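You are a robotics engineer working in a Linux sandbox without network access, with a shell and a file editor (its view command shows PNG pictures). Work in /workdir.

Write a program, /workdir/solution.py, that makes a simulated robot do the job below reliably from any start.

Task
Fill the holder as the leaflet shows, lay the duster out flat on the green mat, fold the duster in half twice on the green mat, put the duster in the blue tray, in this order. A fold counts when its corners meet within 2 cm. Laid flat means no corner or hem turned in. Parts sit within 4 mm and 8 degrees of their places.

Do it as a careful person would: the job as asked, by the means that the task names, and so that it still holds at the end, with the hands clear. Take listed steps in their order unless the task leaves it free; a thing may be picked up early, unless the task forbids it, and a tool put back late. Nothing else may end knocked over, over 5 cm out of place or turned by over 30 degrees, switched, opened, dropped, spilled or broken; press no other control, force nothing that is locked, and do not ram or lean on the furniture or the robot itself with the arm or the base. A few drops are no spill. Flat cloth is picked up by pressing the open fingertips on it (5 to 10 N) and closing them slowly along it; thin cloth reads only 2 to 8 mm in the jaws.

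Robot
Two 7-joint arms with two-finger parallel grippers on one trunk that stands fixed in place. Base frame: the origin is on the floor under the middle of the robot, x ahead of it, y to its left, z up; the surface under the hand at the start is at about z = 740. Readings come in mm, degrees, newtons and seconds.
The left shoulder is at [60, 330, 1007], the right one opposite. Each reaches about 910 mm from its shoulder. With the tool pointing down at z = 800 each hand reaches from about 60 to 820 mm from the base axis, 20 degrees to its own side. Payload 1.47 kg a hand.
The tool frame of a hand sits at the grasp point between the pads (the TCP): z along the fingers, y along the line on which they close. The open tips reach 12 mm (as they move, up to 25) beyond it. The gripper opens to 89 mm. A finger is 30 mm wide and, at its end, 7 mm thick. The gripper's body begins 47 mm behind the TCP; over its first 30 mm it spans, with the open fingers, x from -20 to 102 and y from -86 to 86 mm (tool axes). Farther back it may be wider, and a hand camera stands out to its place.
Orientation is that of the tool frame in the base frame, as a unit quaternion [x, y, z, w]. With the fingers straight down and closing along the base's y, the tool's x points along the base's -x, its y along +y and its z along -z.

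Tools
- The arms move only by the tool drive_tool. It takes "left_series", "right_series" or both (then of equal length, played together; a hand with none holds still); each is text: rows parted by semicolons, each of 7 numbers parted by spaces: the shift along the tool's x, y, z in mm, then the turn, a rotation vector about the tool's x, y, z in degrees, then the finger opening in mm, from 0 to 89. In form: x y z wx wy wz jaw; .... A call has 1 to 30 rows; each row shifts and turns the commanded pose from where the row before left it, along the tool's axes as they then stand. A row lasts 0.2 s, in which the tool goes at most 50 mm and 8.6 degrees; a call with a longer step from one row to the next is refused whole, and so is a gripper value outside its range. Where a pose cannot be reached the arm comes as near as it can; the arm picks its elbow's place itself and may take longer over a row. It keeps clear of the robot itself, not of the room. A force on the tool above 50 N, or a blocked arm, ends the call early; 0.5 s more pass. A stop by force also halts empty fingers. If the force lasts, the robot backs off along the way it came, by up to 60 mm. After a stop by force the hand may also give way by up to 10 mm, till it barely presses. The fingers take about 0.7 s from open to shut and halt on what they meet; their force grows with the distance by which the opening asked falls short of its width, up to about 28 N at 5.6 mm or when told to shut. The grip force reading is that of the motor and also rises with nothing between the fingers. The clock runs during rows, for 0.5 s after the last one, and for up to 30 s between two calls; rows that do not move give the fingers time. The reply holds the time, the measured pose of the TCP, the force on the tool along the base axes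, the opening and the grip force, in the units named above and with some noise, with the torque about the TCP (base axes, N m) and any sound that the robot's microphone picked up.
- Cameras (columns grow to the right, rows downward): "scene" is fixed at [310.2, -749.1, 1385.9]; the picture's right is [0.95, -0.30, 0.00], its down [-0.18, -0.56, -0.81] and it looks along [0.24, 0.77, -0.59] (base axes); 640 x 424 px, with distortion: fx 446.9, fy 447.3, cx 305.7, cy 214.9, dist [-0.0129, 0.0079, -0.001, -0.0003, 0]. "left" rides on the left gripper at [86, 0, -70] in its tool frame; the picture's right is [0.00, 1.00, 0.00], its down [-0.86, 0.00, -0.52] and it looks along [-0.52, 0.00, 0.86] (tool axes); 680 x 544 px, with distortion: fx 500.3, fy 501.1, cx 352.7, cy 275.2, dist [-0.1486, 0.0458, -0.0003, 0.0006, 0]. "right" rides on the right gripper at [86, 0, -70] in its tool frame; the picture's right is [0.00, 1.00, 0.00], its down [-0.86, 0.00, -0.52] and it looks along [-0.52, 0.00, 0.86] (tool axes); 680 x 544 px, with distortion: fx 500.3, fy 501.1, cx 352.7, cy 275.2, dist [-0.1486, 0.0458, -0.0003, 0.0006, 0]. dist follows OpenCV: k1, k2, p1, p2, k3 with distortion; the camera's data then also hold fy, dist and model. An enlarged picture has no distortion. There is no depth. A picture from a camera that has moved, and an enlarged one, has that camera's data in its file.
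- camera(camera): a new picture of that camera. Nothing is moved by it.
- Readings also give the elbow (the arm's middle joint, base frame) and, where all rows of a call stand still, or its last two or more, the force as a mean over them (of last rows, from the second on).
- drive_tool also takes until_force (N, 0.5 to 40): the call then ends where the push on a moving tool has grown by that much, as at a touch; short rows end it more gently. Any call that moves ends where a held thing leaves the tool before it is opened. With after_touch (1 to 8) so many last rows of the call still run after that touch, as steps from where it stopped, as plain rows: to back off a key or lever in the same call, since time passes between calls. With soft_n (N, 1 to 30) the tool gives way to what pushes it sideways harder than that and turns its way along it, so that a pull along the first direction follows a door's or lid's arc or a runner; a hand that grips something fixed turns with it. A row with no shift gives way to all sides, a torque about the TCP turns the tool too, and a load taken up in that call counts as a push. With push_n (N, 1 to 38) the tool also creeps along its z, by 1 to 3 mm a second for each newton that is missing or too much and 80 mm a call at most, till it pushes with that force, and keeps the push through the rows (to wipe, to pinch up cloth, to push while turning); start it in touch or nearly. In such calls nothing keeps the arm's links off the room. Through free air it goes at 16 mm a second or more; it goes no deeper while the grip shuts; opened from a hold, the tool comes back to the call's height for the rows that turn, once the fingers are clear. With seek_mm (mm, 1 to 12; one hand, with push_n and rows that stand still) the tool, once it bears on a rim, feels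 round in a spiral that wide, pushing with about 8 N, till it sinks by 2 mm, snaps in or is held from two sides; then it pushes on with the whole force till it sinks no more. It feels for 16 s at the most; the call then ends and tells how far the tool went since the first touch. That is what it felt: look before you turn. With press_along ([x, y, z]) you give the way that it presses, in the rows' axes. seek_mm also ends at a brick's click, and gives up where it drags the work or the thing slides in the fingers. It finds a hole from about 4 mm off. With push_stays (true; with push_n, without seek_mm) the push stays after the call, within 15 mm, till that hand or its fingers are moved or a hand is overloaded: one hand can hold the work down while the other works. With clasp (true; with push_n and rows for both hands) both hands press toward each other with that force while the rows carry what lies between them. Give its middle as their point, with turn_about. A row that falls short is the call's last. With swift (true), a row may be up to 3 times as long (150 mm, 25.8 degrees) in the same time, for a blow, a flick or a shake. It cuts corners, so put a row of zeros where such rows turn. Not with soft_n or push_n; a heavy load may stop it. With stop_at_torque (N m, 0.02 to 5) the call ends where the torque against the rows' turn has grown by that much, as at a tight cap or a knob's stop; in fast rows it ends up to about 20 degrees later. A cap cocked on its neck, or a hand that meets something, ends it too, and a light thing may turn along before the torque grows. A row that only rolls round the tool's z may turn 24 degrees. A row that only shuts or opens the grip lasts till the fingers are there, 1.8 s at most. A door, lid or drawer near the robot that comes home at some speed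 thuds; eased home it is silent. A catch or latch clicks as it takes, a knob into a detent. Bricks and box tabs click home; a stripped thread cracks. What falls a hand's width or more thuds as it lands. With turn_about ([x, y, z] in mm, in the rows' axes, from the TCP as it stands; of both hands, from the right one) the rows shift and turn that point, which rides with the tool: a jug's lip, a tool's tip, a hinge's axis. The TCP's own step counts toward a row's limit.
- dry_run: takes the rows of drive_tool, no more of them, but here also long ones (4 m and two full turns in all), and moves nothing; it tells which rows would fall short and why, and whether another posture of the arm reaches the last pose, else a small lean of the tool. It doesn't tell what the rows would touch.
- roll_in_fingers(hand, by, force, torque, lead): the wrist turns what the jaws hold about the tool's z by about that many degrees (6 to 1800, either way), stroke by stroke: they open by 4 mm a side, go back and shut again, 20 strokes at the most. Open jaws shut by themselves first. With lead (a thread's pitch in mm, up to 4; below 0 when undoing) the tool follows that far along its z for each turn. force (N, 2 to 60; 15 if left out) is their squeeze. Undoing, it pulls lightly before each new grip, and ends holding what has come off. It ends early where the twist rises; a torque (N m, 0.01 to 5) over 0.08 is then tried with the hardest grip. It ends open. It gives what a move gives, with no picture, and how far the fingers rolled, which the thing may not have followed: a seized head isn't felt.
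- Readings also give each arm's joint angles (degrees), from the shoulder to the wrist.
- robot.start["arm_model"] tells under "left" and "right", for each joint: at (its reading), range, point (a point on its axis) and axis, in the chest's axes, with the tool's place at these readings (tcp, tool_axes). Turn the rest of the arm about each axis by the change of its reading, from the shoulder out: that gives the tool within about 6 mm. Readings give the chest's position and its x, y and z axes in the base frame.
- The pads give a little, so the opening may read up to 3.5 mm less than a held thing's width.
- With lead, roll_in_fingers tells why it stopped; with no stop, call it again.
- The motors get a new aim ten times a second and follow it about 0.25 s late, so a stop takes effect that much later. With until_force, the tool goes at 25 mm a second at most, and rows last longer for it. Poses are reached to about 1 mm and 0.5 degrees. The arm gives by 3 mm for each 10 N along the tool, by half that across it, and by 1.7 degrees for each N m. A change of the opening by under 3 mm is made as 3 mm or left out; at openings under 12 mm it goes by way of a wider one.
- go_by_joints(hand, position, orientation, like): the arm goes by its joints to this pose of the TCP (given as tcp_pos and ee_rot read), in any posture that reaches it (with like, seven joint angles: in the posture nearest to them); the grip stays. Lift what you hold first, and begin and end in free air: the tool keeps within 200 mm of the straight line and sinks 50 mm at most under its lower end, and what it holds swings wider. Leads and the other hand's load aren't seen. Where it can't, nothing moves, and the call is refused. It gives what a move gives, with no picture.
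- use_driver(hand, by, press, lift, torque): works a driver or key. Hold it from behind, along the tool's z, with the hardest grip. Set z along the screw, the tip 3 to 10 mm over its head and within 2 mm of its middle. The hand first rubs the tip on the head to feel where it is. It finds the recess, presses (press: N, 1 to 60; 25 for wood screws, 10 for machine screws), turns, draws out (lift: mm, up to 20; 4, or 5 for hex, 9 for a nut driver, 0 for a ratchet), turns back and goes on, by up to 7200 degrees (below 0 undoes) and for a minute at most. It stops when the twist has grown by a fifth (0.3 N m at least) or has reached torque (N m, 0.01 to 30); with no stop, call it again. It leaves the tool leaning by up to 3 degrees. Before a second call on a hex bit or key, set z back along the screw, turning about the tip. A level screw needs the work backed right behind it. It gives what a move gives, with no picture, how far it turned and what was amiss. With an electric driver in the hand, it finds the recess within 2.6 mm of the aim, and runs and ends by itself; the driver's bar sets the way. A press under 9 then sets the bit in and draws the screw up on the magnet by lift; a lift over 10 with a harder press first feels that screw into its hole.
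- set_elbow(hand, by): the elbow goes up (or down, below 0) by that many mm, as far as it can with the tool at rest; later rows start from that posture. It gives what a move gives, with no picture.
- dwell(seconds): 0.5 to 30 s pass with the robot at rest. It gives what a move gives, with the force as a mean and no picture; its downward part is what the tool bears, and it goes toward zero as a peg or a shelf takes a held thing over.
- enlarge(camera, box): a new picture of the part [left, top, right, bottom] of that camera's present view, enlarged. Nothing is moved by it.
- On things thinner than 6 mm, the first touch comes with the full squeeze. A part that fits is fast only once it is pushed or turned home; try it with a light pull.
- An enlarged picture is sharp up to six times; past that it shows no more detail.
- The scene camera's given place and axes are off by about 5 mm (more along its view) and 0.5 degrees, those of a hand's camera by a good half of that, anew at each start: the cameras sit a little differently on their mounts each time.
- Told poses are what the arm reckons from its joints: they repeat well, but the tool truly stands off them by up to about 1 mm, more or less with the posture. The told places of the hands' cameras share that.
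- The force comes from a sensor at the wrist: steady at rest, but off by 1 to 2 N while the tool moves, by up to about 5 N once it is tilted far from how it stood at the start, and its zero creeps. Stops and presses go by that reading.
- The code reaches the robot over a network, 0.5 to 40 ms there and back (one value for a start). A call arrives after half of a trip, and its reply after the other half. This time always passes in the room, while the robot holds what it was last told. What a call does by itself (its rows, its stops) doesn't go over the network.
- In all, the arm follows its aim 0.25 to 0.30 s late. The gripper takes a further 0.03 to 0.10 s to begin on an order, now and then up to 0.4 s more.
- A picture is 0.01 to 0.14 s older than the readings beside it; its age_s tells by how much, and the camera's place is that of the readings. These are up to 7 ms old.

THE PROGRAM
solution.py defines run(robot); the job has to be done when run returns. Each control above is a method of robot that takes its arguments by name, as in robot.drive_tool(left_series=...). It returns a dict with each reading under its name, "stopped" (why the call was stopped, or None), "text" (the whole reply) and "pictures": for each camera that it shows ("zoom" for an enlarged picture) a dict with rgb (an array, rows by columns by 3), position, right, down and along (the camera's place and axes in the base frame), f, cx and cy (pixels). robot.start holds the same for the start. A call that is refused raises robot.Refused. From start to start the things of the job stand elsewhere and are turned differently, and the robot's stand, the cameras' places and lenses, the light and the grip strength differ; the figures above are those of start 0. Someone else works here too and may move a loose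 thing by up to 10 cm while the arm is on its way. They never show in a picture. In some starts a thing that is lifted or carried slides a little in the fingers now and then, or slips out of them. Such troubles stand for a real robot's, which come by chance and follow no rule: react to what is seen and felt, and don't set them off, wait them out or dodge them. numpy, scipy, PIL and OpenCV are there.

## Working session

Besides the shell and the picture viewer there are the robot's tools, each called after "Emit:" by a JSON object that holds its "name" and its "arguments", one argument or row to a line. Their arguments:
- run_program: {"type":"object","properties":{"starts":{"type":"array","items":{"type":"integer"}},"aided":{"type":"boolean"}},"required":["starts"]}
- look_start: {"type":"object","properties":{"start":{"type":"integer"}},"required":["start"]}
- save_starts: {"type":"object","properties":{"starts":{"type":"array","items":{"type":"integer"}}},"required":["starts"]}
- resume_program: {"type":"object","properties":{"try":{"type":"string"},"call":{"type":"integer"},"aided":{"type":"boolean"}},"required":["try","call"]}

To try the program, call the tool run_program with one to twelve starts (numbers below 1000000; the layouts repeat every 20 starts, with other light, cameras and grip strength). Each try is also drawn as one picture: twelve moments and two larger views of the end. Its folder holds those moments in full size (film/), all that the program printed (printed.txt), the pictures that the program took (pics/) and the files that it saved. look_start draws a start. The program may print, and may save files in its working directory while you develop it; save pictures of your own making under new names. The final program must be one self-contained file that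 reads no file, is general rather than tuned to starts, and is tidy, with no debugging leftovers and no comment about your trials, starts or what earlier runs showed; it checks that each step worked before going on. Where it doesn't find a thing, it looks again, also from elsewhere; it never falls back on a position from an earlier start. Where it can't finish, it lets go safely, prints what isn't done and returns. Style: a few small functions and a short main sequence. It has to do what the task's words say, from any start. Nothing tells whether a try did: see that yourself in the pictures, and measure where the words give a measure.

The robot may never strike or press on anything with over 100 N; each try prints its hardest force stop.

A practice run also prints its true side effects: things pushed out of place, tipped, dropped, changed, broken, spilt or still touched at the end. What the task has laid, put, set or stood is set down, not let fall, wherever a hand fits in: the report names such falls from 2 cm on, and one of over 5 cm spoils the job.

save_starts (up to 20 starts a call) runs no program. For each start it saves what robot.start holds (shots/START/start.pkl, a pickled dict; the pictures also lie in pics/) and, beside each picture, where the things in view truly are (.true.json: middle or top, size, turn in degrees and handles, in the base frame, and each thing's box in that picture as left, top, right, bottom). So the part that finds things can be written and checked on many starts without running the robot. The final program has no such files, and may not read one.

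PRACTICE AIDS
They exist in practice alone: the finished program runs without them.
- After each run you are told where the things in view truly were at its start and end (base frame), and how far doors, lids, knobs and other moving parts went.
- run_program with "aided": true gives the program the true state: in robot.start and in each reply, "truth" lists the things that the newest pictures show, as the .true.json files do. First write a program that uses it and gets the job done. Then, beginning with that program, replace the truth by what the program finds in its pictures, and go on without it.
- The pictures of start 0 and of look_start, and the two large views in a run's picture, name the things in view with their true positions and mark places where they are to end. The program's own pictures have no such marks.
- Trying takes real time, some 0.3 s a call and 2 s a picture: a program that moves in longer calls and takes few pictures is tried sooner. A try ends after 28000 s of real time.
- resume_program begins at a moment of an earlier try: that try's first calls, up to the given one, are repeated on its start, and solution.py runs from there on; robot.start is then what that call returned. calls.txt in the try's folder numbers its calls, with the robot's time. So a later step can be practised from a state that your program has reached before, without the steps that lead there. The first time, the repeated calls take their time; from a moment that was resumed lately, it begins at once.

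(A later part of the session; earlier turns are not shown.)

```bash
cd /workdir && sed -n 400,730p src/5_cloth.py; cat src/6_main.py
```

```text
    return length(np.linspace(shoulder(hand), place, 30)[:-6, :2] - partner[:2]).min()


def plan_spread(table, cloth, pair, deep):
    """The cost, the pinches, the turn that brings the hands abreast and the way to trail, for a left and a right corner.

    An open duster is trailed so that it turns over: what the pinches have bent under then lies on top.
    """
    line = unit(pair[0].tip - pair[1].tip)
    points = {hand: corner.tip + (34 if deep and corner.angle > 68 else 8) * heading(corner.inward) - 9 * side * line
              for (hand, side), corner in zip(SIDE.items(), pair)}
    turn = wrap(90 - bearing(points["left"] - points["right"]))
    way = np.sign((cloth.centre - pair[0].tip) @ np.cross(line, UP)) if openness(cloth) > 0.62 else 1
    if abs(turn) > 100:
        return np.inf, None, turn, way
    obstacles, place = table.obstacles(), laying_place(table)
    cost, pinches = abs(turn) / 4 + 25 * (way < 0), {}
    for (hand, side), corner in zip(SIDE.items(), pair):
        options, crowd = [], walled(obstacles, points[hand], points[other(hand)])
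        for pinch in corner_pinches(hand, corner, points[hand], bearing(line), crowd):
            landing = place + np.array([way, side, 0]) * (DUSTER / 2 - 20)
            putting, end = easy_pose(hand, landing, pinch.pose[3] + turn, obstacles)
            options.append((pinch.cost + min(putting, 60) + strain(hand, end) + turn_cost(hand, [pinch.pose, end]), pinch))
        least, pinches[hand] = cheapest(options)
        cost += least + 2 * max(0, 170 - arm_gap(hand, points[hand], points[other(hand)])) + 200 * (pinches[hand].cost > 110)
    return cost, pinches, turn, way


def carried(poses, middle, turn, tip=0):
    """The poses of both hands, turned and tipped forward as one, with the middle of their fingertips at a place."""
    start = np.mean([fingertips(pose) for pose in poses.values()], axis=0)
    rotation = Rotation.from_euler("zy", [turn, tip], degrees=True).as_matrix()
    return {hand: pose_of(middle + rotation @ (pose[:3] - start), rotation @ tool_axes(pose)) for hand, pose in poses.items()}


def swing_abreast(arms, middle, turn, tip=0):
    """Lift both hands and carry them to a place, turning them as one."""
    lifted = poses_of(arms, SIDE, 130)
    start = np.mean([fingertips(pose) for pose in lifted.values()], axis=0)
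    way = [carried(lifted, start + share * (middle - start), share * turn, share * tip) for share in np.linspace(0, 1, 7)]
    arms.move({hand: [poses[hand] for poses in way] for hand in SIDE}, speed=140, settle=1)


def plan_landing(table, yaws, way, width):
    """The paths on which the hands, a width apart, trail the hanging duster onto its place."""
    excess = max(0, width - DUSTER + 20)
    place, obstacles, plans = laying_place(table) + [0, excess / 2, 0], table.obstacles(), [(np.inf, None, 0)]
    for back, aside in product((0, 12, 25, 50, 90, 140), (0, -15, 15, -40, 40, -80, 80)):
        cost = 3 * back + 1.5 * abs(aside)
        if cost < cheapest(plans)[0]:
            putting, ends = abreast(table, yaws, place + [way * (DUSTER / 2 - 0.4 * excess - back), aside, 4], width, 26)
            gap = min(clearance(shifted(end, [way * ahead, 0, up]), 26, obstacles[obstacles[:, 2] > HOLDER_Z + 5])
                      for end in ends.values() for ahead, up in ((-60, 22), (-20, 0), (20, 6), (20, 50)))
            plans.append((cost + putting + 100 * max(0, 3 - gap), ends, aside))
    _, ends, aside = cheapest(plans)
    starts = abreast(table, yaws, place + [-way * (DUSTER / 2 + 35), aside, DUSTER + 5], width, 0)[1]
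    return {hand: [starts[hand], shifted(starts[hand], [way * 25, 0, -45]),
                   shifted(ends[hand], [-way * 60, 0, 22]), shifted(ends[hand], [-way * 20, 0, 0])] for hand in SIDE}


def spread(arms, table, cloth, pair, deep):
    """Lift the duster by two places, straighten it between them and trail it onto the mat; tell whether that was tried."""
    cost, pinches, turn, way = cheapest(plan_spread(table, cloth, order, deep) for order in (pair, pair[::-1]))
    if cost > 260 or not approach(arms, pinches, 45):
        return False
    if not take_cloth(arms, {hand: pinch._replace(press=2.5) if deep else pinch for hand, pinch in pinches.items()}):
        return True
    table.duster, table.trailed = laying_place(table), way * heading(0)
    swing_abreast(arms, np.array([min(table.duster[0], 460), table.duster[1], CLOTH_Z + DUSTER + 15]), turn)
    if len(holding(arms, SIDE)) == 2:
        arms.move(parted(poses_of(arms, SIDE), 1.35 * DUSTER - length(span(arms))), speed=10, until_force=2)
        arms.move(parted(poses_of(arms, SIDE), -5))
    if len(holding(arms, SIDE)) == 2:
        arms.move(plan_landing(table, {hand: arms.pose(hand)[3] for hand in SIDE}, way, length(span(arms))), speed=120)
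    if not salvage(arms, table):
        release(arms, SIDE, 20 * table.trailed)
    return True


def realness(table, cloth, corner):
    """How likely a pointed place is one of the duster's own corners; those that trailed last hung lowest, and are."""
    behind = (cloth.outline @ table.trailed).min() - corner.tip @ table.trailed
    shape = np.interp(corner.angle, (70, 85, 100, 115), (0.85, 0.7, 0.6, 0.25))
    return max(shape, length(table.trailed) * ramp(behind, -110, -40) * ramp(corner.angle, 180, 110))


def promise(table, cloth, a, b):
    """How likely two pointed places are neighbouring corners of the duster."""
    apart = length(a.tip - b.tip)
    hem = max((a.sides @ unit(b.tip - a.tip)).max(), (b.sides @ unit(a.tip - b.tip)).max())
    beyond = (cloth.outline - a.tip) @ np.cross(unit(b.tip - a.tip), UP)
    diagonal = ramp(apart / length(longest_chord(cloth.outline)), 0.88, 0.96)
    return (realness(table, cloth, a) * realness(table, cloth, b) * (1 - 0.85 * diagonal)
            * np.interp(apart / DUSTER, (0.4, 0.5, 0.9, 1.06, 1.15), (0, 0.45, 1, 1, 0))
            * (1 - 0.15 * unit(a.tip + b.tip - 2 * cloth.centre)[0] * (openness(cloth) > 0.75))
            * (0.6 + 0.4 * min(hem / apart, 1)) * (1 - 0.7 * ramp(min(beyond.max(), -beyond.min()), 15, 50)))


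def open_out(arms, table, cloth, chance, doubled):
    """One go at opening the duster, by two likely corners or else by one.

    If it has lain doubled for some goes, it is pinched lightly and farther in, to take its upper layer alone.
    """
    pairs = [(promise(table, cloth, *pair) * chance.uniform(0.8, 1), pair) for pair in combinations(cloth.corners, 2)]
    pairs = [pair for score, pair in sorted(pairs, key=lambda choice: -choice[0]) if score > 0.1]
    corners = sorted(cloth.corners, key=lambda corner: -realness(table, cloth, corner) * chance.uniform(0.7, 1)
                     * length(corner.tip - cloth.centre))
    if not (doubled < 4 and any(spread(arms, table, cloth, pair, doubled > 1) for pair in pairs)
            or any(drag_out(arms, table, corner) for corner in corners)):
        raise Unfinished("the duster lies where no hand can take it")


def plan_wipe(table, cloth, hand, spot, reach):
    """The cost, the hand, its first and last pose and the other hand's pose for a wipe out to a spot on the hem."""
    obstacles, outward, helper = table.obstacles(), unit(spot - cloth.centre), other(hand)
    start, options = spot - reach * outward, []
    pin = cloth.centre + [-55 * outward[0], SIDE[helper] * (110 - 70 * abs(outward[1])), 0]
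    for beyond, turn in product((2, -10), range(45, 360, 90)):
        cost, last = easy_pose(hand, spot + beyond * outward, bearing(outward) + turn, obstacles, jaw=AJAR)
        first = shifted(last, -(reach + beyond) * outward)
        cost += 200 * (min(clearance(pose, AJAR, obstacles) for pose in np.linspace(first, last, 3)) < 4)
        options.append((cost + 3 * (2 - beyond) + turn_cost(hand, [first, last])
                        + crowding(first, AJAR, pin + np.outer(range(0, 300, 20), UP)), first, last))
    cost, first, last = cheapest(options)
    crowd = np.vstack([obstacles] + [gripper_points(shifted(first, gap * unit(pin - start)), AJAR) for gap in (0, 25)])
    pinning, hold = cheapest(easy_pose(helper, pin, yaw * SIDE[helper], crowd, jaw=AJAR) for yaw in (90, 180, 270))
    gap = min(arm_gap(hand, start, pin), arm_gap(helper, pin, start))
    return cost + pinning + 2 * max(0, 170 - gap), hand, first, last, hold


def wipe(arms, table, cloth, spot, flaw):
    """Hold the duster down with one hand, and skim outward over it with the other to turn a flap back out.

    A finger on which the hem has caught backs out of it.
    """
    reach = min(2 * flaw + 45, length(spot - cloth.centre) - 50)
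    cost, hand, first, last, hold = cheapest(plan_wipe(table, cloth, hand, spot, reach) for hand in SIDE)
    if cost < 200 and approach(arms, {hand: Pinch(0, first, AJAR), other(hand): Pinch(0, hold, AJAR)}, 12):
        arms.move({hand: first, other(hand): shifted(hold, -8 * UP)}, speed=25, until_force=3)
        arms.press_down(other(hand), 10, 3, push_stays=True)
        before = arms.force(hand)
        arms.move({hand: [first, last]}, speed=60)
        if length((arms.force(hand) - before)[:2]) > 1.5:
            arms.shift([hand], 25 * unit((first - last)[:3]) + 6 * UP, speed=60)
        else:
            arms.press_down(hand, 6, 3)
        arms.shift(SIDE, 100 * UP)
        withdraw(arms, SIDE)


def lies_clear(table, cloth):
    """Whether the duster lies on the mat, as far as there is room, and not on the tray."""
    room = outside(table.mat, corners_of(Flat(laying_place(table), 0, (DUSTER, DUSTER)))).max()
    off_mat = np.quantile(outside(table.mat, cloth.outline), 0.9)
    return off_mat < max(room, 0) + 12 and outside(table.tray, cloth.outline).min() > -4


def smooth(arms, table, allowed):
    """Wipe out what is turned in round an open duster; give how it then lies."""
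    wiped = np.zeros(8, bool)
    while True:
        cloth = look_at_cloth(arms, table)
        flaw = flaws(cloth) * ~wiped
        if openness(cloth) < 0.84 or flaw.max() <= allowed or not lies_clear(table, cloth):
            return cloth
        wipe(arms, table, cloth, hem_spots(cloth)[np.argmax(flaw)], flaw.max())
        wiped[np.argmax(flaw)] = True


def lay_flat(arms, table, chance):
    """Spread the duster on the mat till it lies with no corner or hem turned in; give how it lies."""
    doubled = 0
    for count in range(20):
        if count % 3 == 0:
            fill_holder(arms, table)
            make_room(arms, table)
        allowed = 8 + 3 * ramp(count, 5, 12)
        cloth = smooth(arms, table, allowed)
        if flaws(cloth).max() <= allowed and openness(cloth) > 0.9 and lies_clear(table, cloth):
            return cloth
        doubled = (doubled % 4 + 1) * (0.42 < openness(cloth) < 0.56)
        open_out(arms, table, cloth, chance, doubled)
    raise Unfinished("the duster would not lie flat")


# ---------------------------------------------------------------- folding the duster and putting it away

# A fold is gripped at two hem spots, each an inset from the hem.
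Fold = namedtuple("Fold", "spots insets bite thickness")
FOLDS = (Fold([4, 6], [16, 16], 38, 3), Fold([5, 7], [20, 16], 46, 9))
TUNE = dict(jaw=7, wide=72, wiggle=1)


def plan_fold(table, ends, how, goal):
    """The cost, the grasps at both ends of a line, the turn that brings them abreast, and their tip before the table."""
    obstacles, plans = table.obstacles(), [(np.inf, {}, 0, 0)]
    brink, line = np.array([table.near_edge() - 45, goal[1], 830]), bearing(ends[0] - ends[1])
    for first, flip, counterflip in product(SIDE, (0, 180), (0, 180)):
        turn = wrap(90 * SIDE[first] - line)
        for lean in range(0, 40, 3) if abs(turn) < 125 else ():
            grasps = {first: tip_pose(ends[0], line + flip, lean if flip else -lean, 0),
                      other(first): tip_pose(ends[1], line + counterflip, -lean if counterflip else lean, 0)}
            if clearance(grasps["left"], how.bite, gripper_points(grasps["right"], how.bite)) < 13:
                continue
            for tip in (0, 15, 30):
                stages = [grasps, carried(grasps, brink, turn, tip), carried(grasps, goal, turn)]
                cost = sum(max(strain(hand, stage[hand]) + crowding(stage[hand], how.bite, obstacles) for stage in stages)
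                           + turn_cost(hand, [stage[hand] for stage in stages]) for hand in SIDE)
                plans.append((cost + lean + tip / 2, grasps, turn, tip))
    return cheapest(plans)


def tip_over(arms, hands, onward):
    """Open the leading finger, so that the pinched ridge lies down onward, and withdraw."""
    rows = {}
    for hand in hands:
        step = onward * (32 - arms.opening(hand)) / 8 @ tool_axes(arms.pose(hand))
        rows[hand] = [[*step, 0, 0, 0, width] for width in np.linspace(arms.opening(hand), 32, 5)[1:]]
    arms.drive(rows)
    arms.shift(hands, onward * 6 + 8 * UP, speed=50, jaw=32)
    withdraw(arms, hands)


def raise_ridge(arms, table, hems, crease):
    """Push up a ridge across the middle of a halved duster, near enough to the fold for both layers to follow."""
    place, obstacles = crease + 50 * unit(hems - crease), table.obstacles()
    cost, pose, hand = cheapest((*easy_pose(hand, place, bearing(crease - hems) + flip, obstacles, LEANS, TUNE['wide']), hand)
                                for hand, flip in product(SIDE, (0, 180)))
    pinches = {hand: Pinch(cost, pose, TUNE['wide'])}
    if approach(arms, pinches, 30):
        touch_down(arms, pinches)
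        rub_fingers(arms, pinches, 20)
        arms.shift([hand], 45 * UP, speed=80, jaw=24)


def squeeze_ridge(arms, hand, jaw):
    """Shut the fingers on the ridge, easing it from side to side while it is wedged between them; tell whether they shut."""
    across = tool_axes(arms.pose(hand))[:, 1]
    for aside in (0, 14, -14):
        if aside:
            arms.grip([hand], 18)
            arms.move({hand: [shifted(arms.pose(hand), aside * across), arms.pose(hand)]}, speed=40)
        arms.grip([hand], jaw, steps=1 if aside else 6 if jaw else 2)
        log('SAY', 'pinch', hand[0], arms.opening(hand))
        if arms.opening(hand) < max(jaw + 1, 6.5) or jaw and not TUNE['wiggle']:
            return True
    return False


def take_ridge(arms, pinches):
    """Take the ridge firmly at the fold and lightly at the hems, or else leave it; tell whether it is held.

    A hard squeeze at the hems would drive the inner layer out of the outer one.
    """
    hems, crease = pinches
    touch_down(arms, pinches)
    arms.drive({hand: [[0] * 6 + [arms.jaws[hand]]] * 4 for hand in pinches}, push_n=4)
    arms.shift(pinches, 6 * UP)
    held = (squeeze_ridge(arms, crease, 0) and squeeze_ridge(arms, hems, TUNE['jaw'])
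            and arms.move(parted(poses_of(arms, SIDE, 18), -3), speed=60) and bool(holding(arms, [crease])))
    if not held:
        release(arms, pinches)
    return held


def fold(arms, table, cloth, how):
    """Lift the duster by both ends of its middle line, and lay it down halved, with the fold at the far side.

    It hangs in front of the table first and is dragged in over the edge, so that no corner gets tucked under.
    """
    cloth = cloth._replace(frame=exact_frame(arms, table, cloth))
    ends, hanging = hem_spots(cloth)[how.spots], (DUSTER - how.bite) / 2
    line = ends[0] - ends[1]
    place = np.array([table.mat.centre[0] - 78, laying_place(table, length(line))[1], CLOTH_Z])
    goal = place + [hanging - DUSTER / 4, 0, how.thickness]
    cost, grasps, turn, tip = plan_fold(table, ends + np.outer(np.multiply(how.insets, [-1, 1]), unit(line)), how, goal)
    pinches = {hand: Pinch(cost, pose, how.bite) for hand, pose in grasps.items()}
    if how is FOLDS[1]:
        raise_ridge(arms, table, *ends)
    if cost < 230 and approach(arms, pinches, 45) and (take_ridge if how is FOLDS[1] else take_cloth)(arms, pinches):
        table.duster, brink = place, goal[0] - table.near_edge()
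        way = [carried(poses_of(arms, SIDE), goal + [-back, 0, up], turn, tip * back / (brink + 45))
               for back, up in ((brink + 45, hanging - 40), (brink, hanging - 40), (40, 25), (0, 0))]
        swing_abreast(arms, goal + [-brink - 45, 0, hanging + 35], turn, tip)
        if not arms.state["stopped"]:
            arms.move({hand: [poses[hand] for poses in way] for hand in SIDE}, speed=90)
        if arms.state["stopped"]:
            arms.grip(SIDE, 0)
        table.crossing = fingertips(arms.pose(list(grasps)[1]))
        if not salvage(arms, table):
            tip_over(arms, SIDE, heading(0))


def plan_tow(table, cloth, hand, flip):
    """The cost, the hand, its grasp on the corner where the folds cross, the path into the tray and the way that it ends."""
    obstacles, corner = table.obstacles(), cloth.frame[np.argmin(length(cloth.frame - table.crossing))]
    outward = unit(corner - cloth.centre)
    onward = max(heading(table.tray.yaw + np.arange(45, 360, 90)), key=lambda way: way @ (table.tray.centre - cloth.centre + 150 * outward))
    goal = at_height(table.tray.centre, CLOTH_Z + 9) + onward * (length(corner - cloth.centre) - 32)
    grasp = tip_pose(corner - 13 * outward, bearing(outward) + flip, 0, 0)
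    turn, place, path = wrap(bearing(onward) - bearing(outward)), corner - 34 * outward + 28 * UP, []
    for share in (0.33, 0.66, 0.9):
        place = place + abs(turn) / 4.5 * heading(bearing(outward) + (share - 0.16) * turn)
        path.append(tip_pose(place, grasp[3] + share * turn, 0, 0))
    path += [tip_pose(goal + up * UP - back * onward, grasp[3] + turn, 0, 0) for back, up in ((200, 38), (130, 38), (25, 15), (0, 0))]
    cost = max(strain(hand, pose) + crowding(pose, BITE, obstacles[obstacles[:, 2] > HOLDER_Z - 4]) for pose in path)
    cost += strain(hand, grasp) + crowding(grasp, 42, obstacles) + turn_cost(hand, [grasp, *path])
    return cost, hand, Pinch(cost, grasp, 42, -21 * outward), path, onward


def put_away(arms, table, cloth):
    """Take the folded duster by the corner where all its layers join, and tow it into the tray."""
    if not look_at_tray(arms, table):
        raise Unfinished("the blue tray was not found")
    cost, hand, nip, path, onward = cheapest(plan_tow(table, cloth, *how) for how in product(SIDE, (-90, 90)))
    if cost < 150 and approach(arms, {hand: nip}, 30):
        pinch_once(arms, {hand: nip})
        if holding(arms, [hand]):
            arms.move({hand: path}, speed=70)
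            table.crossing = fingertips(arms.pose(hand))
            table.duster = table.crossing - 60 * onward
        tip_over(arms, [hand], onward)
        look_at_tray(arms, table)




# ---------------------------------------------------------------- the job

STEPS = ["fill the holder", "lay the duster flat", "fold it once", "fold it twice", "put it in the tray"]


def in_tray(table, cloth):
    return outside(table.tray, cloth.outline).max() < 2


def fold_checked(arms, table, cloth, how, slack):
    """Fold the duster, again if it was not picked up; give how it lies, or None if its corners do not meet."""
    size = np.array([DUSTER / 2, DUSTER * round(2 * openness(cloth)) / 2])
    for _ in range(3):
        before = cloth
        fold(arms, table, cloth, how)
        cloth = look_at_cloth(arms, table)
        if not lies_alike(before, cloth):
            break
    return cloth if misfit(cloth, size) < slack and lies_clear(table, cloth) else None


def put_away_checked(arms, table, cloth, slack):
    """Bring the duster into the tray, again if it fell short; tell whether it lies there still folded."""
    for _ in range(4):
        put_away(arms, table, cloth)
        cloth = look_at_cloth(arms, table)
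        if misfit(cloth, (DUSTER / 2, DUSTER / 2)) > slack:
            break
        if in_tray(table, cloth):
            return True
    return False


def attempt(arms, table, chance, slack, done):
    """Go through the steps in their order, noting each that has worked, till one has not."""
    fill_holder(arms, table)
    done[:] = STEPS[:1]
    cloth = lay_flat(arms, table, chance)
    done[:] = STEPS[:2]
    for how in FOLDS:
        cloth = fold_checked(arms, table, cloth, how, slack)
        if cloth is None:
            return
        done.append(STEPS[len(done)])
    if put_away_checked(arms, table, cloth, slack):
        done[:] = STEPS if holder_is_full(arms, table) else []


def stand_clear(arms):
    """Set down whatever is still held, and take the hands out of the way."""
    for hand in holding(arms, SIDE):
        arms.shift([hand], (TABLE_Z - arms.pose(hand)[2]) * UP, speed=25, until_force=3)
        arms.grip([hand], arms.opening(hand) + 20)
    arms.travel({hand: arms.rest_pose(hand) for hand in SIDE})


def run(robot):
    arms, table, chance, done = Arms(robot), Table(), np.random.default_rng(0), []
    reason = "the duster's corners would not stay together"
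    try:
        for slack in (0, 0, 2, 4, 8, 20):
            if done != STEPS:
                attempt(arms, table, chance, slack, done)
    except (Unfinished, robot.Refused) as trouble:
        reason = trouble
    with suppress(robot.Refused):
        stand_clear(arms)
    print("All done." if done == STEPS else f"Not done ({reason}): {', '.join(STEPS[len(done):])}.")
```

```bash
cd /workdir && cat src/dev.py src/p.py src/x.py; cat f2.sh s2.sh zs.sh sub.py
```

```text
# ================================================================ DEV HOOKS
import pickle, time, builtins, functools
np.set_printoptions(suppress=True, linewidth=250, precision=1)
class Dev:
    t0 = time.time(); truth = {}; n = 0; clock = 0; calls = 0; arms = None; limit = 1e9
def fmt(v):
    if isinstance(v, Picture): return 'pic%d' % v.n
    if isinstance(v, Part): return v.name
    if isinstance(v, (float, np.floating)): return '%.2f' % v
    if isinstance(v, np.ndarray): return str(np.round(v, 2 if np.abs(v).max(initial=0) <= 1 else 1).tolist()).replace(' ', '') if v.size < 20 else 'arr%s' % (v.shape,)
    if isinstance(v, (tuple, list)): return '(' + ' '.join(fmt(x) for x in v[:8]) + ')'
    if isinstance(v, dict): return '{' + ' '.join(fmt(k) + ':' + fmt(x) for k, x in v.items()) + '}'
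    return str(v) if isinstance(v, (str, int, bool, np.bool_, np.integer, type(None))) else '.'
def log(*a):
    with open('log.txt', 'a') as f: builtins.print('%4.0f %5.1f #%d' % (time.time() - Dev.t0, Dev.clock, Dev.calls), *[fmt(x) for x in a], file=f)
class Spy:
    def __init__(s, r):
        s.r = r; s.start = r.start; s.Refused = r.Refused
        for t in r.start.get('truth', []): Dev.truth[t['name']] = t
    def __getattr__(s, name):
        def call(**kw):
            r = getattr(s.r, name)(**kw); Dev.calls += 1
            Dev.clock = r.get('clock', Dev.clock)
            for t in r.get('truth', []): Dev.truth[t['name']] = t
            if name == 'camera': Dev.shot = r['pictures'][kw['camera']]; Dev.hand = kw['camera']
            if name == 'drive_tool':
                extra = {k: str(v)[:110] for k, v in r.items() if k not in ('stopped', 'text', 'clock', 'truth', 'pictures') and not k.startswith(('stop', 'left_', 'right_', 'chest', 'left joints', 'right joints'))}
                for h in SIDE:
                    if h + '_series' in kw:
                        y, p, ro = Rotation.from_matrix(Rotation.from_quat(r[h + '_ee_rot']).as_matrix() * [-1, 1, -1]).as_euler('ZYX', degrees=True)
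                        log('  mv', h[0], np.array([*r[h + '_tcp_pos'], y, -p, ro]), 'F', np.array(r[h + '_force']), 'w', r[h + '_opening'], 'q', np.round(r[h + '_joint angles']).astype(int), *[k for k in kw if 'series' not in k])
                st = r['stopped'] or ''
                if 'as much as was asked' in st: log('  mv touch')
                elif st: log('  STOP', st[:200])
                if extra: log('  NOTE', *[k[:5] + v[v.find(': '):][:70] for k, v in extra.items()])
            return r
        return call
_look = Arms.look
def look(self, hand):
    p = _look(self, hand); Dev.n += 1; p.n = Dev.n
    shot = dict(Dev.shot); shot['rgb'] = cv2.imencode('.jpg', shot['rgb'][:, :, ::-1], [cv2.IMWRITE_JPEG_QUALITY, 97, cv2.IMWRITE_JPEG_SAMPLING_FACTOR, cv2.IMWRITE_JPEG_SAMPLING_FACTOR_444])[1]
    with open('pics.pkl', 'ab') as f: pickle.dump(dict(n=p.n, hand=hand, shot=shot, white=self.white[hand], pose=self.pose(hand), jaw=self.opening(hand), truth=dict(Dev.truth), clock=Dev.clock), f)
    return p
Arms.look = look
def trace(*names):
    for name in names:
        owner, _, attr = name.rpartition('.')
        f = getattr(globals()[owner], attr) if owner else globals().get(name)
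        if f is None: continue
        def g(*a, _f=f, _n=attr, **k):
            r = _f(*a, **k); log(_n, *[x for x in a if not isinstance(x, (Arms, Table))], '->', r); return r
        if owner: setattr(globals()[owner], attr, g)
        else: globals()[name] = g
def snap(arms, centre, half=200):
    if not hasattr(Dev, 'sc'): Dev.sc = arms.robot.start.get('pictures', {}).get('scene') or arms.robot.camera(camera='scene')['pictures']['scene']
    c = Dev.sc
    q = np.array([c['right'], c['down'], c['along']]) @ (np.array(centre) - c['position'])
    u, v, k = c['cx'] + c['f'] * q[0] / q[2], c['cy'] + c['f'] * q[1] / q[2], half * c['f'] / q[2]
    try: arms.robot.enlarge(camera='scene', box=[int(max(0, u - 1.5 * k)), int(max(0, v - k)), int(min(640, u + 1.5 * k)), int(min(424, v + k))])
    except arms.robot.Refused: pass
def true_cloth(tag=''):
    d = Dev.truth.get('duster')
    if not d: return
    c = np.array(d['own_corners'])
    log('TRUE', tag, c.astype(int), 'open', d['lies_open'], 'top', d['top_z'], 'sides', length(c - np.roll(c, -1, 0)).round().astype(int))
    return c
trace('fit_flat', 'take', 'see_held', 'see_hole', 'insert', 'seat', 'turn_up', 'holder_is_full', 'Table.see_tray', 'misfit', 'lies_clear', 'in_tray', 'Table.see_holder', 'Table.see_part', 'pinch_up', 'approach', )
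def act(name):
    f = globals()[name]
    def g(arms, *a, **k):
        n = Dev.calls; log('>>', name)
        if name == 'fold' and a[2] is FOLDS[0]: closeup(arms, a[0], a[1], a[1].frame)
        r = f(arms, *a, **k); Dev.last = name
        log('ACT' if Dev.calls > n else 'ACT no' if name == 'wipe' else 'skip', name + (str(np.argmin(length(hem_spots(a[1]) - a[2]))) if name == 'wipe' else '*' if name == 'spread' and a[3] else ('_first' if a[2] is FOLDS[0] else '_second') if name == 'fold' else ''), r); return r
    globals()[name] = g
for name in ('spread', 'wipe', 'drag_out', 'fold', 'put_away'): act(name)
_lac = look_at_cloth
def look_at_cloth(arms, table, *a, **k):
    cloth = _lac(arms, table, *a, **k); own = true_cloth()
    log('SEEN p%d' % Dev.n, 'area', openness(cloth), 'flaws', flaws(cloth).round().astype(int), 'dents', dents(cloth).round().astype(int), 'edges', length(edges_of(cloth.frame)).round().astype(int), 'frame', cloth.frame[:, :2].round().astype(int))
    if getattr(Dev, 'last', '') in ('fold', 'put_away'): closeup(arms, table, cloth, cloth.frame); Dev.last = ''
    if time.time() - Dev.t0 > Dev.limit: raise Unfinished('dev time')
    return cloth
def held_log(name):
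    f = globals()[name]
    def g(arms, hands, *a, **k):
        log('HELD', [arms.opening(h) for h in hands], int(length(span(arms))) if len(hands) == 2 else '', '-' if a and a[0][0] < -0.5 else '')
        return f(arms, hands, *a, **k)
    globals()[name] = g
_po0 = pinch_once
def pinch_once(arms, pinches, *a):
    _po0(arms, pinches, *a)
    if len(pinches) == 1 and length(span(arms)) < 125: log('SAY', 'pinch', *[arms.opening(h) for h in pinches])
_ef = exact_frame
def exact_frame(arms, table, cloth):
    fr = _ef(arms, table, cloth); log('EXACT', fr[:, :2], np.array(Dev.truth['duster']['own_corners']).astype(int) if 'duster' in Dev.truth else ''); return fr
def own(): return np.array(Dev.truth['duster']['own_corners'])
def gap(): return length(own() - own()[:, None]).max()
def mark_halves(down, second):
    low = np.argsort(np.argsort(own() @ down)) >= 2
    if second: Dev.order = [int(np.flatnonzero((Dev.inner == i) & (low == l))[0]) for i, l in ((0, 1), (1, 1), (1, 0), (0, 0))]; Dev.down = down; Dev.hd = None
    else: Dev.inner = low
def pairs(tag):
    c = own()[Dev.order]; v = np.cross(Dev.down, UP); v = -v * np.sign(v[0])
    log('SAY', 'pinch ' + tag, np.array([(c[1] - c[0]) @ Dev.down, (c[1] - c[0]) @ v]).round().astype(int), np.array([(c[3] - c[2]) @ Dev.down, (c[2] - c[3]) @ v]).round().astype(int), int((c[1] - c[2]) @ Dev.down))
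def stack(cloth, away=None):
    c, f = own()[Dev.order], cloth.frame
    k = int(np.argmin(length(f - c.mean(axis=0)))); ax = [unit(f[k] - f[(k + 1) % 4]), unit(f[k] - f[k - 1])]
    if Dev.hd is None: Dev.hd = int(np.argmax(np.array(ax) @ (heading(180) if away is None else away)))
    u, v = ax[Dev.hd], ax[1 - Dev.hd]; q = (c - at_height(f[k], 743)) @ np.array([u, v, UP]).T
    log('SAY', 'STACK u', q[:, 0].round().astype(int), 'v', q[:, 1].round().astype(int), 'z', q[:, 2].round().astype(int), 'gap %.0f/%.0f' % (length(q[:, :2] - q[:, None, :2]).max(), gap()), 'top', int(Dev.truth['duster']['top_z'] - 742))
    return f[k], u, v, q
_pf = plan_fold
def plan_fold(table, ends, how, goal):
    r = _pf(table, ends, how, goal)
    if 'duster' in Dev.truth and r[1]:
        try:
            mark_halves(heading(-r[2]), how is FOLDS[1])
            if how is FOLDS[1]: pairs('s')
        except IndexError: Dev.order = [0, 1, 2, 3]; Dev.down = heading(-r[2]); Dev.hd = None; log('SAY', 'pinch order?')
    return r
def STEP(arms, tag, hand):
    arms.robot.enlarge(camera=hand, box=[130, 160, 570, 480]); pairs(tag)
_rr = raise_ridge
def raise_ridge(arms, table, *a):
    _rr(arms, table, *a)
_sq = squeeze_ridge
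def squeeze_ridge(arms, hand, jaw):
    if not jaw and 'duster' in Dev.truth: STEP(arms, 'r', other(hand))
    r = _sq(arms, hand, jaw)
    if jaw and 'duster' in Dev.truth: STEP(arms, 'g', hand)
    return r
def STAGE(arms, near, tag):
    c = np.mean([fingertips(arms.pose(h)) for h in SIDE], axis=0)
    snap(arms, c, 90); arms.robot.enlarge(camera=near, box=[190, 250, 510, 480])
    if 'duster' in Dev.truth:
        c = np.array(Dev.truth['duster']['own_corners'])
        log('STAGE', tag, c.astype(int), length(c - np.roll(c, -1, 0)).astype(int), [arms.opening(h) for h in SIDE])
held_log('release'); held_log('tip_over')
_hm = hands_meet
def hands_meet(poses, jaws):
    r = _hm(poses, jaws)
    if r: log('NOTE guard', poses['left'][-1], poses['right'][-1])
    return r
def closeup(arms, table, cloth, points):
    hand = Dev.hand
    p = Picture(Dev.shot, arms.white[hand], arms.pose(hand), 89); px = p.pixels(np.array(points))
    lo, hi = np.maximum(px.min(0) - 25, 0).astype(int), np.minimum(px.max(0) + 25, [679, 543]).astype(int)
    try: arms.robot.enlarge(camera=hand, box=[*lo.tolist(), *hi.tolist()])
    except arms.robot.Refused: pass
def see(arms, table):
    return look_at_cloth(arms, table)
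def resumed(robot):
    arms = Arms(Spy(robot)); t = Table(); arms.robot.camera(camera='scene'); T = Dev.truth
    t.mat = Flat(at_height(T['green mat']['top'], 742), 0, MAT_SIZE)
    t.holder = Flat(at_height(T['wooden holder']['centre'], 768), T['wooden holder']['yaw'], HOLDER_SIZE)
    t.tray = Flat(at_height(T['blue tray'].get('centre') or T['blue tray']['top'], 760), T['blue tray']['yaw'], TRAY_SIZE)
    t.seated = set(PARTS); t.duster = np.array(T['duster']['centre']); log('HOLDER DONE')
    return arms, t
def peek(arms, hand):
    arms.robot.enlarge(camera=hand, box=[130, 150, 570, 543]); snap(arms, fingertips(arms.pose(hand)) - 30 * UP, 80)
RNG = np.random.default_rng()
def corner_shots(arms, table, cloth):
    c, u, v, q = stack(cloth); out = unit(u + v)
    for off, height in ((None, 0), (190, 270)):
        hand = Dev.hand
        if off:
            cands = [(strain(h, p), h, p) for h in SIDE for yaw in (bearing(out) + 180, bearing(out), bearing(out) + 90, bearing(out) - 90) for lean, roll in [{0: (-51, 0), 180: (-5, 0), 90: (-31, 0), 270: (-31, 0)}[round(yaw - bearing(out) - 180) % 360]]
                     for p in [pose_with(CAMERA, c + off * out * (1 if lean != -31 else 0.75) + height * UP, yaw, lean, roll)]]
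            cost, hand, pose = cheapest(cands)
            if cost > 100: return
            arms.travel_alone(hand, pose, jaw=OPEN, settle=1)
        p = arms.look(hand); px = p.pixels(c + np.array([[15, 15], [-70, 15], [-70, -70], [15, -70]]) @ [u, v])
        lo, hi = np.maximum(px.min(0), 0).astype(int), np.minimum(px.max(0), [679, 543]).astype(int)
        try: z = arms.robot.enlarge(camera=hand, box=[*lo.tolist(), *hi.tolist()])['pictures']['zoom']
        except arms.robot.Refused: continue
        z = dict(z); z['rgb'] = cv2.imencode('.png', z['rgb'][:, :, ::-1])[1]
        with open('corners.pkl', 'ab') as f: pickle.dump(dict(shot=z, c=c, u=u, v=v, q=q, off=off, frame=cloth.frame, outline=cloth.outline, white=arms.white[hand], call=Dev.calls), f)
def run(robot):
    Dev.limit = LIMIT
    try:
        if RESUME: arms, table = resumed(robot); Dev.inner = np.array([1, 0, 0, 1], bool)
        else:
            arms, table = Arms(Spy(robot)), Table(); fill_holder(arms, table); log('HOLDER DONE')
        chance = np.random.default_rng(0)
        while True:
            if RESUME: cloth = see(arms, table)
            else: cloth = fold_checked(arms, table, lay_flat(arms, table, chance), FOLDS[0], 2)
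            if cloth is None: continue
            if not RESUME: TUNE.update(jaw=int(RNG.choice([7, 9, 11])), wide=int(RNG.choice([72, 80])), wiggle=int(RNG.integers(2)))
            log('SAY', 'pinch', list(TUNE.values())); Dev.limit = 1e9
            fold(arms, table, cloth, FOLDS[1]); cloth = see(arms, table)
            if gap() < 60: corner_shots(arms, table, cloth)
            if gap() < 26 and TOW:
                for _ in range(2):
                    put_away(arms, table, cloth); cloth = see(arms, table); log('SAY', 'pinch in', int(outside(table.tray, cloth.outline).max()), (cloth.centre - table.tray.centre)[:2].astype(int))
                    if gap() > 60: break
                    corner_shots(arms, table, cloth)
                    if in_tray(table, cloth): break
            Dev.limit = LIMIT
            if RESUME or time.time() - Dev.t0 > LIMIT - 350: break
    except Exception:
        import traceback; log(traceback.format_exc()[-500:])
    log('DONE')
RESUME, LIMIT = False, 2700
TOW = True
_run = run
def run(robot):
    Dev.limit = 2000
    try: _run(Spy(robot))
    except Exception:
        import traceback; log(traceback.format_exc()[-700:])
    log('DONE')
def print(*a): log('SAY', *a); builtins.print(*a)
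_lf = lay_flat
def lay_flat(*a):
    log('HOLDER DONE'); return _lf(*a)
#!/bin/bash
cd /workdir; for d in runs/$1_*; do echo -n "${d#runs/}"; grep -E "SAY|Error|STOP|Unfin|ACT (fold_second|put)|SEEN" $d/log.txt | awk '/SEEN/{ if(a){ match($0,/dents [^ ]* edges [^ ]*/); print substr($0,RSTART,RLENGTH)}; a=0; next} /ACT/{a=1; if($5=="put_away")print "@  PUT"; next} {$1=$2=$3="";print}' | sed -E 's/ *SAY (pinch )?//; s/^\(([0-9]+ [0-9]+ )/@(\1/; s/STACK //; s/dents /d/; s/edges /e/; s/; the commanded.*//; s/stopped in row//' | cut -c1-100 | tr '\n' ' ' | tr '@' '\n'; echo; done
#!/bin/bash
cd /workdir; python3 sm.py $1 -q | sed -E 's/ own\[.*//; s/ #[0-9]+ p/ p/; s/!SAY Not done \(dev time.*/T/' | tr '\n' ' ' | sed -E 's/== /\n/g; s/pokes ([0-9]+) seats ([0-9]+) ups ([0-9]+) stops ([0-9]+) notes [0-9]+; end/H\1,\2,\3,\4/g; s/ f\[[^]]*\]//g; s/>fold_first/\n  F1/g; s/>fold_second/\n  F2/g; s/>put_away/\n  PUT/g; s/(\]\]) [0-9]+ p[0-9]+ d\[[^]]*\] e\[[^]]*\] GAP ?[0-9]* ?\[\[[^>s]*\]\]/\1/g; s/>//g; s/GAP [0-9]+ \[\[[^ ]*\]\]//g; s/!SAY //g; s/Traceback.*dev time/T/'
#!/bin/bash
cd /workdir; ./z2.sh ${1:-8} ${2:-4} ${3:-380} ${4:-1} | cut -c1-700; grep -E "guard|Error|STOP" $(ls -d runs/* | tail -1)/log.txt | cut -c1-220
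import re
class F:
    def __init__(s, p): s.p = '/workdir/src/' + p; s.s = open(s.p).read()
    def sub(s, name, new):
        m = re.search(r'^(def|class) %s[(:].*?(?=^\S|\Z)' % name, s.s, re.S | re.M); assert m, name
        s.s = s.s[:m.start()] + (new.strip('\n') + '\n\n\n' if new.strip() else '') + s.s[m.end():]; s.save()
    def rep(s, a, b):
        assert s.s.count(a) == 1, (s.s.count(a), a); s.s = s.s.replace(a, b); s.save()
    def save(s): open(s.p, 'w').write(s.s)
```

```bash
cd /workdir && ./f2.sh 075
```

```text
075_start160
(9 80 1) s [9,5] [-7,0] 275 r [13,-1] [-6,0] 240 r 6.10 l 5.70 g [13,-5] [2,-3] 224 d[6,18,3,12] e[166,152,141,140] u [-51,-33,-9,-19] v [-10,-16,-28,-17] z [0,1,5,9] gap 46/49 top 19 
(11 72 0) s [-3,-1] [2,-5] 276 r [-3,-1] [2,-4] 234 r 5.20 l 10.10 g [2,-3] [9,-8] 238 d[9,11,3,13] e[154,141,138,140] u [-21,-12,-5,-19] v [-7,-11,-21,-7] z [-3,0,2,7] gap 21/22 top 22 
  PUT d[9,26,12,18] e[149,175,140,151] in 4 [3,10] u [-41,-34,-10,-23] v [-15,-21,-50,-42] z [27,29,4,9] gap 46/55 top 30 
  PUT d[10,26,13,20] e[144,179,140,158] in 1 [4,7] u [-38,-33,-8,-23] v [-11,-17,-55,-43] z [23,26,2,8] gap 53/59 top 31    Dev.t0 > Dev.limit: raise Unfinished('dev time')    
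075_start162
(7 72 1) s [-1,3] [0,-3] 276 r [0,4] [-1,-2] 233 r 4.30 l 4.90 g [-1,2] [4,-6] 221 d[4,8,2,5] e[145,143,140,139] u [-9,-3,-2,-6] v [-3,-4,-11,0] z [4,4,4,12] gap 11/14 top 17 
  PUT d[10,6,4,6] e[144,137,139,140] in 10 [19,18] u [-12,-7,-5,-13] v [-7,-8,-13,-11] z [29,32,29,42] gap 9/15 top 43 
  PUT d[7,12,2,14] e[144,142,136,137] in 9 [24,9] u [-13,-8,-6,-11] v [-6,-9,-11,-5] z [15,18,13,20] gap 8/10 top 32 
(9 80 0) s [-5,-1] [14,1] 274 r [1,1] [18,-1] 245 r 3.20 l 11.60 g [1,-1] [24,-12] 248 d[10,38,13,11] e[166,167,147,138] u [-43,-33,-7,-40] v [-4,-16,-39,-31] z [9,12,0,3] gap 51/57 top 21 
075_start165
(9 72 0) s [2,6] [3,-2] 276 r [1,5] [4,-2] 239 r 4.00 l 6.80 g [4,2] [12,-7] 224 d[5,8,5,3] e[151,142,142,142] u [-10,-4,0,-14] v [-5,-9,-15,-5] z [0,5,5,6] gap 17/18 top 19 
  PUT d[3,9,5,6] e[147,139,141,142] in 0 [-2,18] u [-9,-3,0,-12] v [-8,-11,-14,-6] z [19,18,19,22] gap 15/16 top 25    STOP  2 (left hand): the held thing left the tool    STOP  2 (left hand): the held thing left the tool    STOP  2 (left hand): the held thing left the tool    Dev.t0 > Dev.limit: raise Unfinished('dev time')    
075_start166   STOP  2 (left hand): the held thing left the tool 
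(11 72 1) s [-1,-5] [0,2] 271 r [3,-7] [0,3] 235 r 4.10 l 11.20 g [12,-11] [13,-8] 221 d[7,40,20,4] e[171,175,151,139] 
(7 80 0) s [1,1] [2,0] 275 r [1,2] [3,0] 230 r 4.10 l 6.10 g [2,1] [3,0] 221 d[4,5,3,3] e[143,142,139,139] u [-9,1,-1,-5] v [-2,-6,-8,-10] z [0,0,6,15] gap 11/17 top 16 
  PUT d[4,5,4,7] e[143,143,140,137] in -16 [-7,-2] u [-4,2,0,-7] v [1,-3,-4,-4] z [2,2,9,18] gap 9/18 top 19 
075_start168   STOP  7 (left hand): the held thing left the tool    STOP  9 (left hand): the held thing left the tool    STOP  10 (left hand): the held thing left the tool 
(9 72 1) s [8,2] [-5,-1] 276 r [7,1] [-4,0] 237 r 4.40 l 8.00 g [16,-6] [-1,-2] 223 d[9,27,25,8] e[160,142,161,134]    Dev.t0 > Dev.limit: raise Unfinished('dev time')    
075_start170   STOP  2 (right hand): the held thing left the tool 
(11 72 0) s [1,-2] [10,14] 276 r [1,-2] [10,14] 231 l 3.90 r 9.40 g [2,-3] [10,14] 222 d[4,2,15,4] e[137,148,148,138] u [-19,0,0,-13] v [-1,-18,-14,-28] z [0,1,3,6] gap 28/30 top 25    Dev.t0 > Dev.limit: raise Unfinished('dev time')    
075_start171   STOP  6 (right hand): the held thing left the tool 
(11 80 1) s [-7,2] [6,2] 273 r [-5,4] [6,1] 230 r 4.00 l 12.00 l 12.00 l 12.00 g [-2,2] [12,-3] 217 d[4,6,12,2] e[141,225,143,205]    STOP  3 (right hand): the held thing left the tool    Dev.t0 > Dev.limit: raise Unfinished('dev time')    
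075_start173
(9 80 1) s [6,-1] [-1,1] 276 r [6,-1] [-1,1] 235 l 3.10 r 11.20 r 11.20 r 11.20 g [14,-7] [0,0] 222 d[4,8,10,2] e[143,224,142,200] 
(7 72 1) s [2,0] [5,10] 277 r [6,0] [6,10] 247 l 3.70 r 6.10 g [12,-7] [11,3] 246 d[4,5,6,6] e[140,141,152,140] u [-20,-4,-3,-19] v [-4,-13,-6,-2] z [0,3,6,11] gap 19/21 top 21 
  PUT    was not found")    was not found 
075_start174   STOP  2 (left hand): the held thing left the tool    STOP  2 (right hand): the held thing left the tool 
(7 80 0) s [9,4] [-2,1] 279 r [9,3] [-1,1] 233 r 4.00 l 5.90 g [15,-2] [9,-8] 218 d[5,12,6,4] e[152,145,140,140] u [-19,0,0,-12] v [-5,-10,-12,-1] z [0,2,3,1] gap 20/21 top 23 
  PUT d[2,9,5,7] e[148,139,139,142] in -1 [1,16] u [-13,1,1,-12] v [-4,-9,-15,-4] z [18,11,15,21] gap 17/18 top 32 
(9 72 0) s [2,1] [-3,4] 275 r [3,1] [-3,5] 242 l 4.00 r 6.80 g [2,1] [-2,4] 223 d[4,4,9,2] e[140,143,146,139] u [-11,-3,-3,-8] v [-7,-9,-11,-3] z [6,5,12,16] gap 10/14 top 18 
  PUT d[3,5,5,6] e[139,147,138,140] in -15 [-8,5] u [-7,-2,-2,-10] v [1,-2,-4,1] z [8,7,15,18] gap 10/14 top 20 
075_start175
(11 72 1) s [11,-2] [-5,2] 278 r [12,-2] [-1,1] 240 r 3.70 l 9.90 g [15,-3] [0,-1] 228 d[17,26,11,9] e[165,152,136,140] u [-31,-4,-6,-29] v [-40,-35,-28,-7] z [0,1,1,0] gap 37/40 top 34 2.50    STOP  2 (right hand): the held thing left the tool    STOP  17 (left hand): the held thing left the tool 
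(11 80 0) s [0,0] [3,0] 276 r [0,0] [3,2] 230 r 4.00 l 9.90 g [0,-1] [17,-10] 214 d[45,13,25,12] e[150,128,160,116]    Dev.t0 > Dev.limit: raise Unfinished('dev time')    
075_start177   STOP  10 (right hand): the held thing left the tool    STOP  12 (right hand): the held thing left the tool 
(7 80 0) s [-1,2] [8,1] 277 r [-1,1] [9,0] 236 r 4.20 l 11.00 g [0,2] [15,-3] 229 d[8,27,5,5] e[168,152,141,143] u [-29,-3,0,-37] v [-4,-25,-23,-2] z [0,2,4,0] gap 42/45 top 24 
(9 80 1) s [7,0] [-2,-2] 276 r [6,-1] [-2,-2] 231 r 4.90 l 6.80 g [8,-2] [-2,-1] 220 d[4,6,3,3] e[144,140,139,142] u [-13,1,1,-2] v [3,-5,-3,0] z [0,0,4,7] gap 17/17 top 21 
  PUT d[3,9,5,14] e[147,149,137,139] in -13 [1,6] u [-8,3,0,-7] v [4,-4,-10,-8] z [2,3,9,10] gap 17/19 top 23 
(7 80 1) s [-4,5] [14,-3] 276 r [-4,8] [14,-4] 230 r 4.60 l 9.50 l 10.30 l 10.30 g [6,-3] [14,-4] 219 d[8,6,5,2] e[132,219,139,220] 
(9 72 0) s [8,-1] [-4,-4] 277 r [8,-1] [-2,-3] 248 r 3.40 l 9.10 g [12,-4] [11,-14] 246    STOP  2 (left hand): the held thing left the tool d[2,11,13,9] e[141,248,141,214] 
075_start178   STOP  12 (right hand): the held thing left the tool    would not go into its hole")    bottle would not go into its hole 
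```

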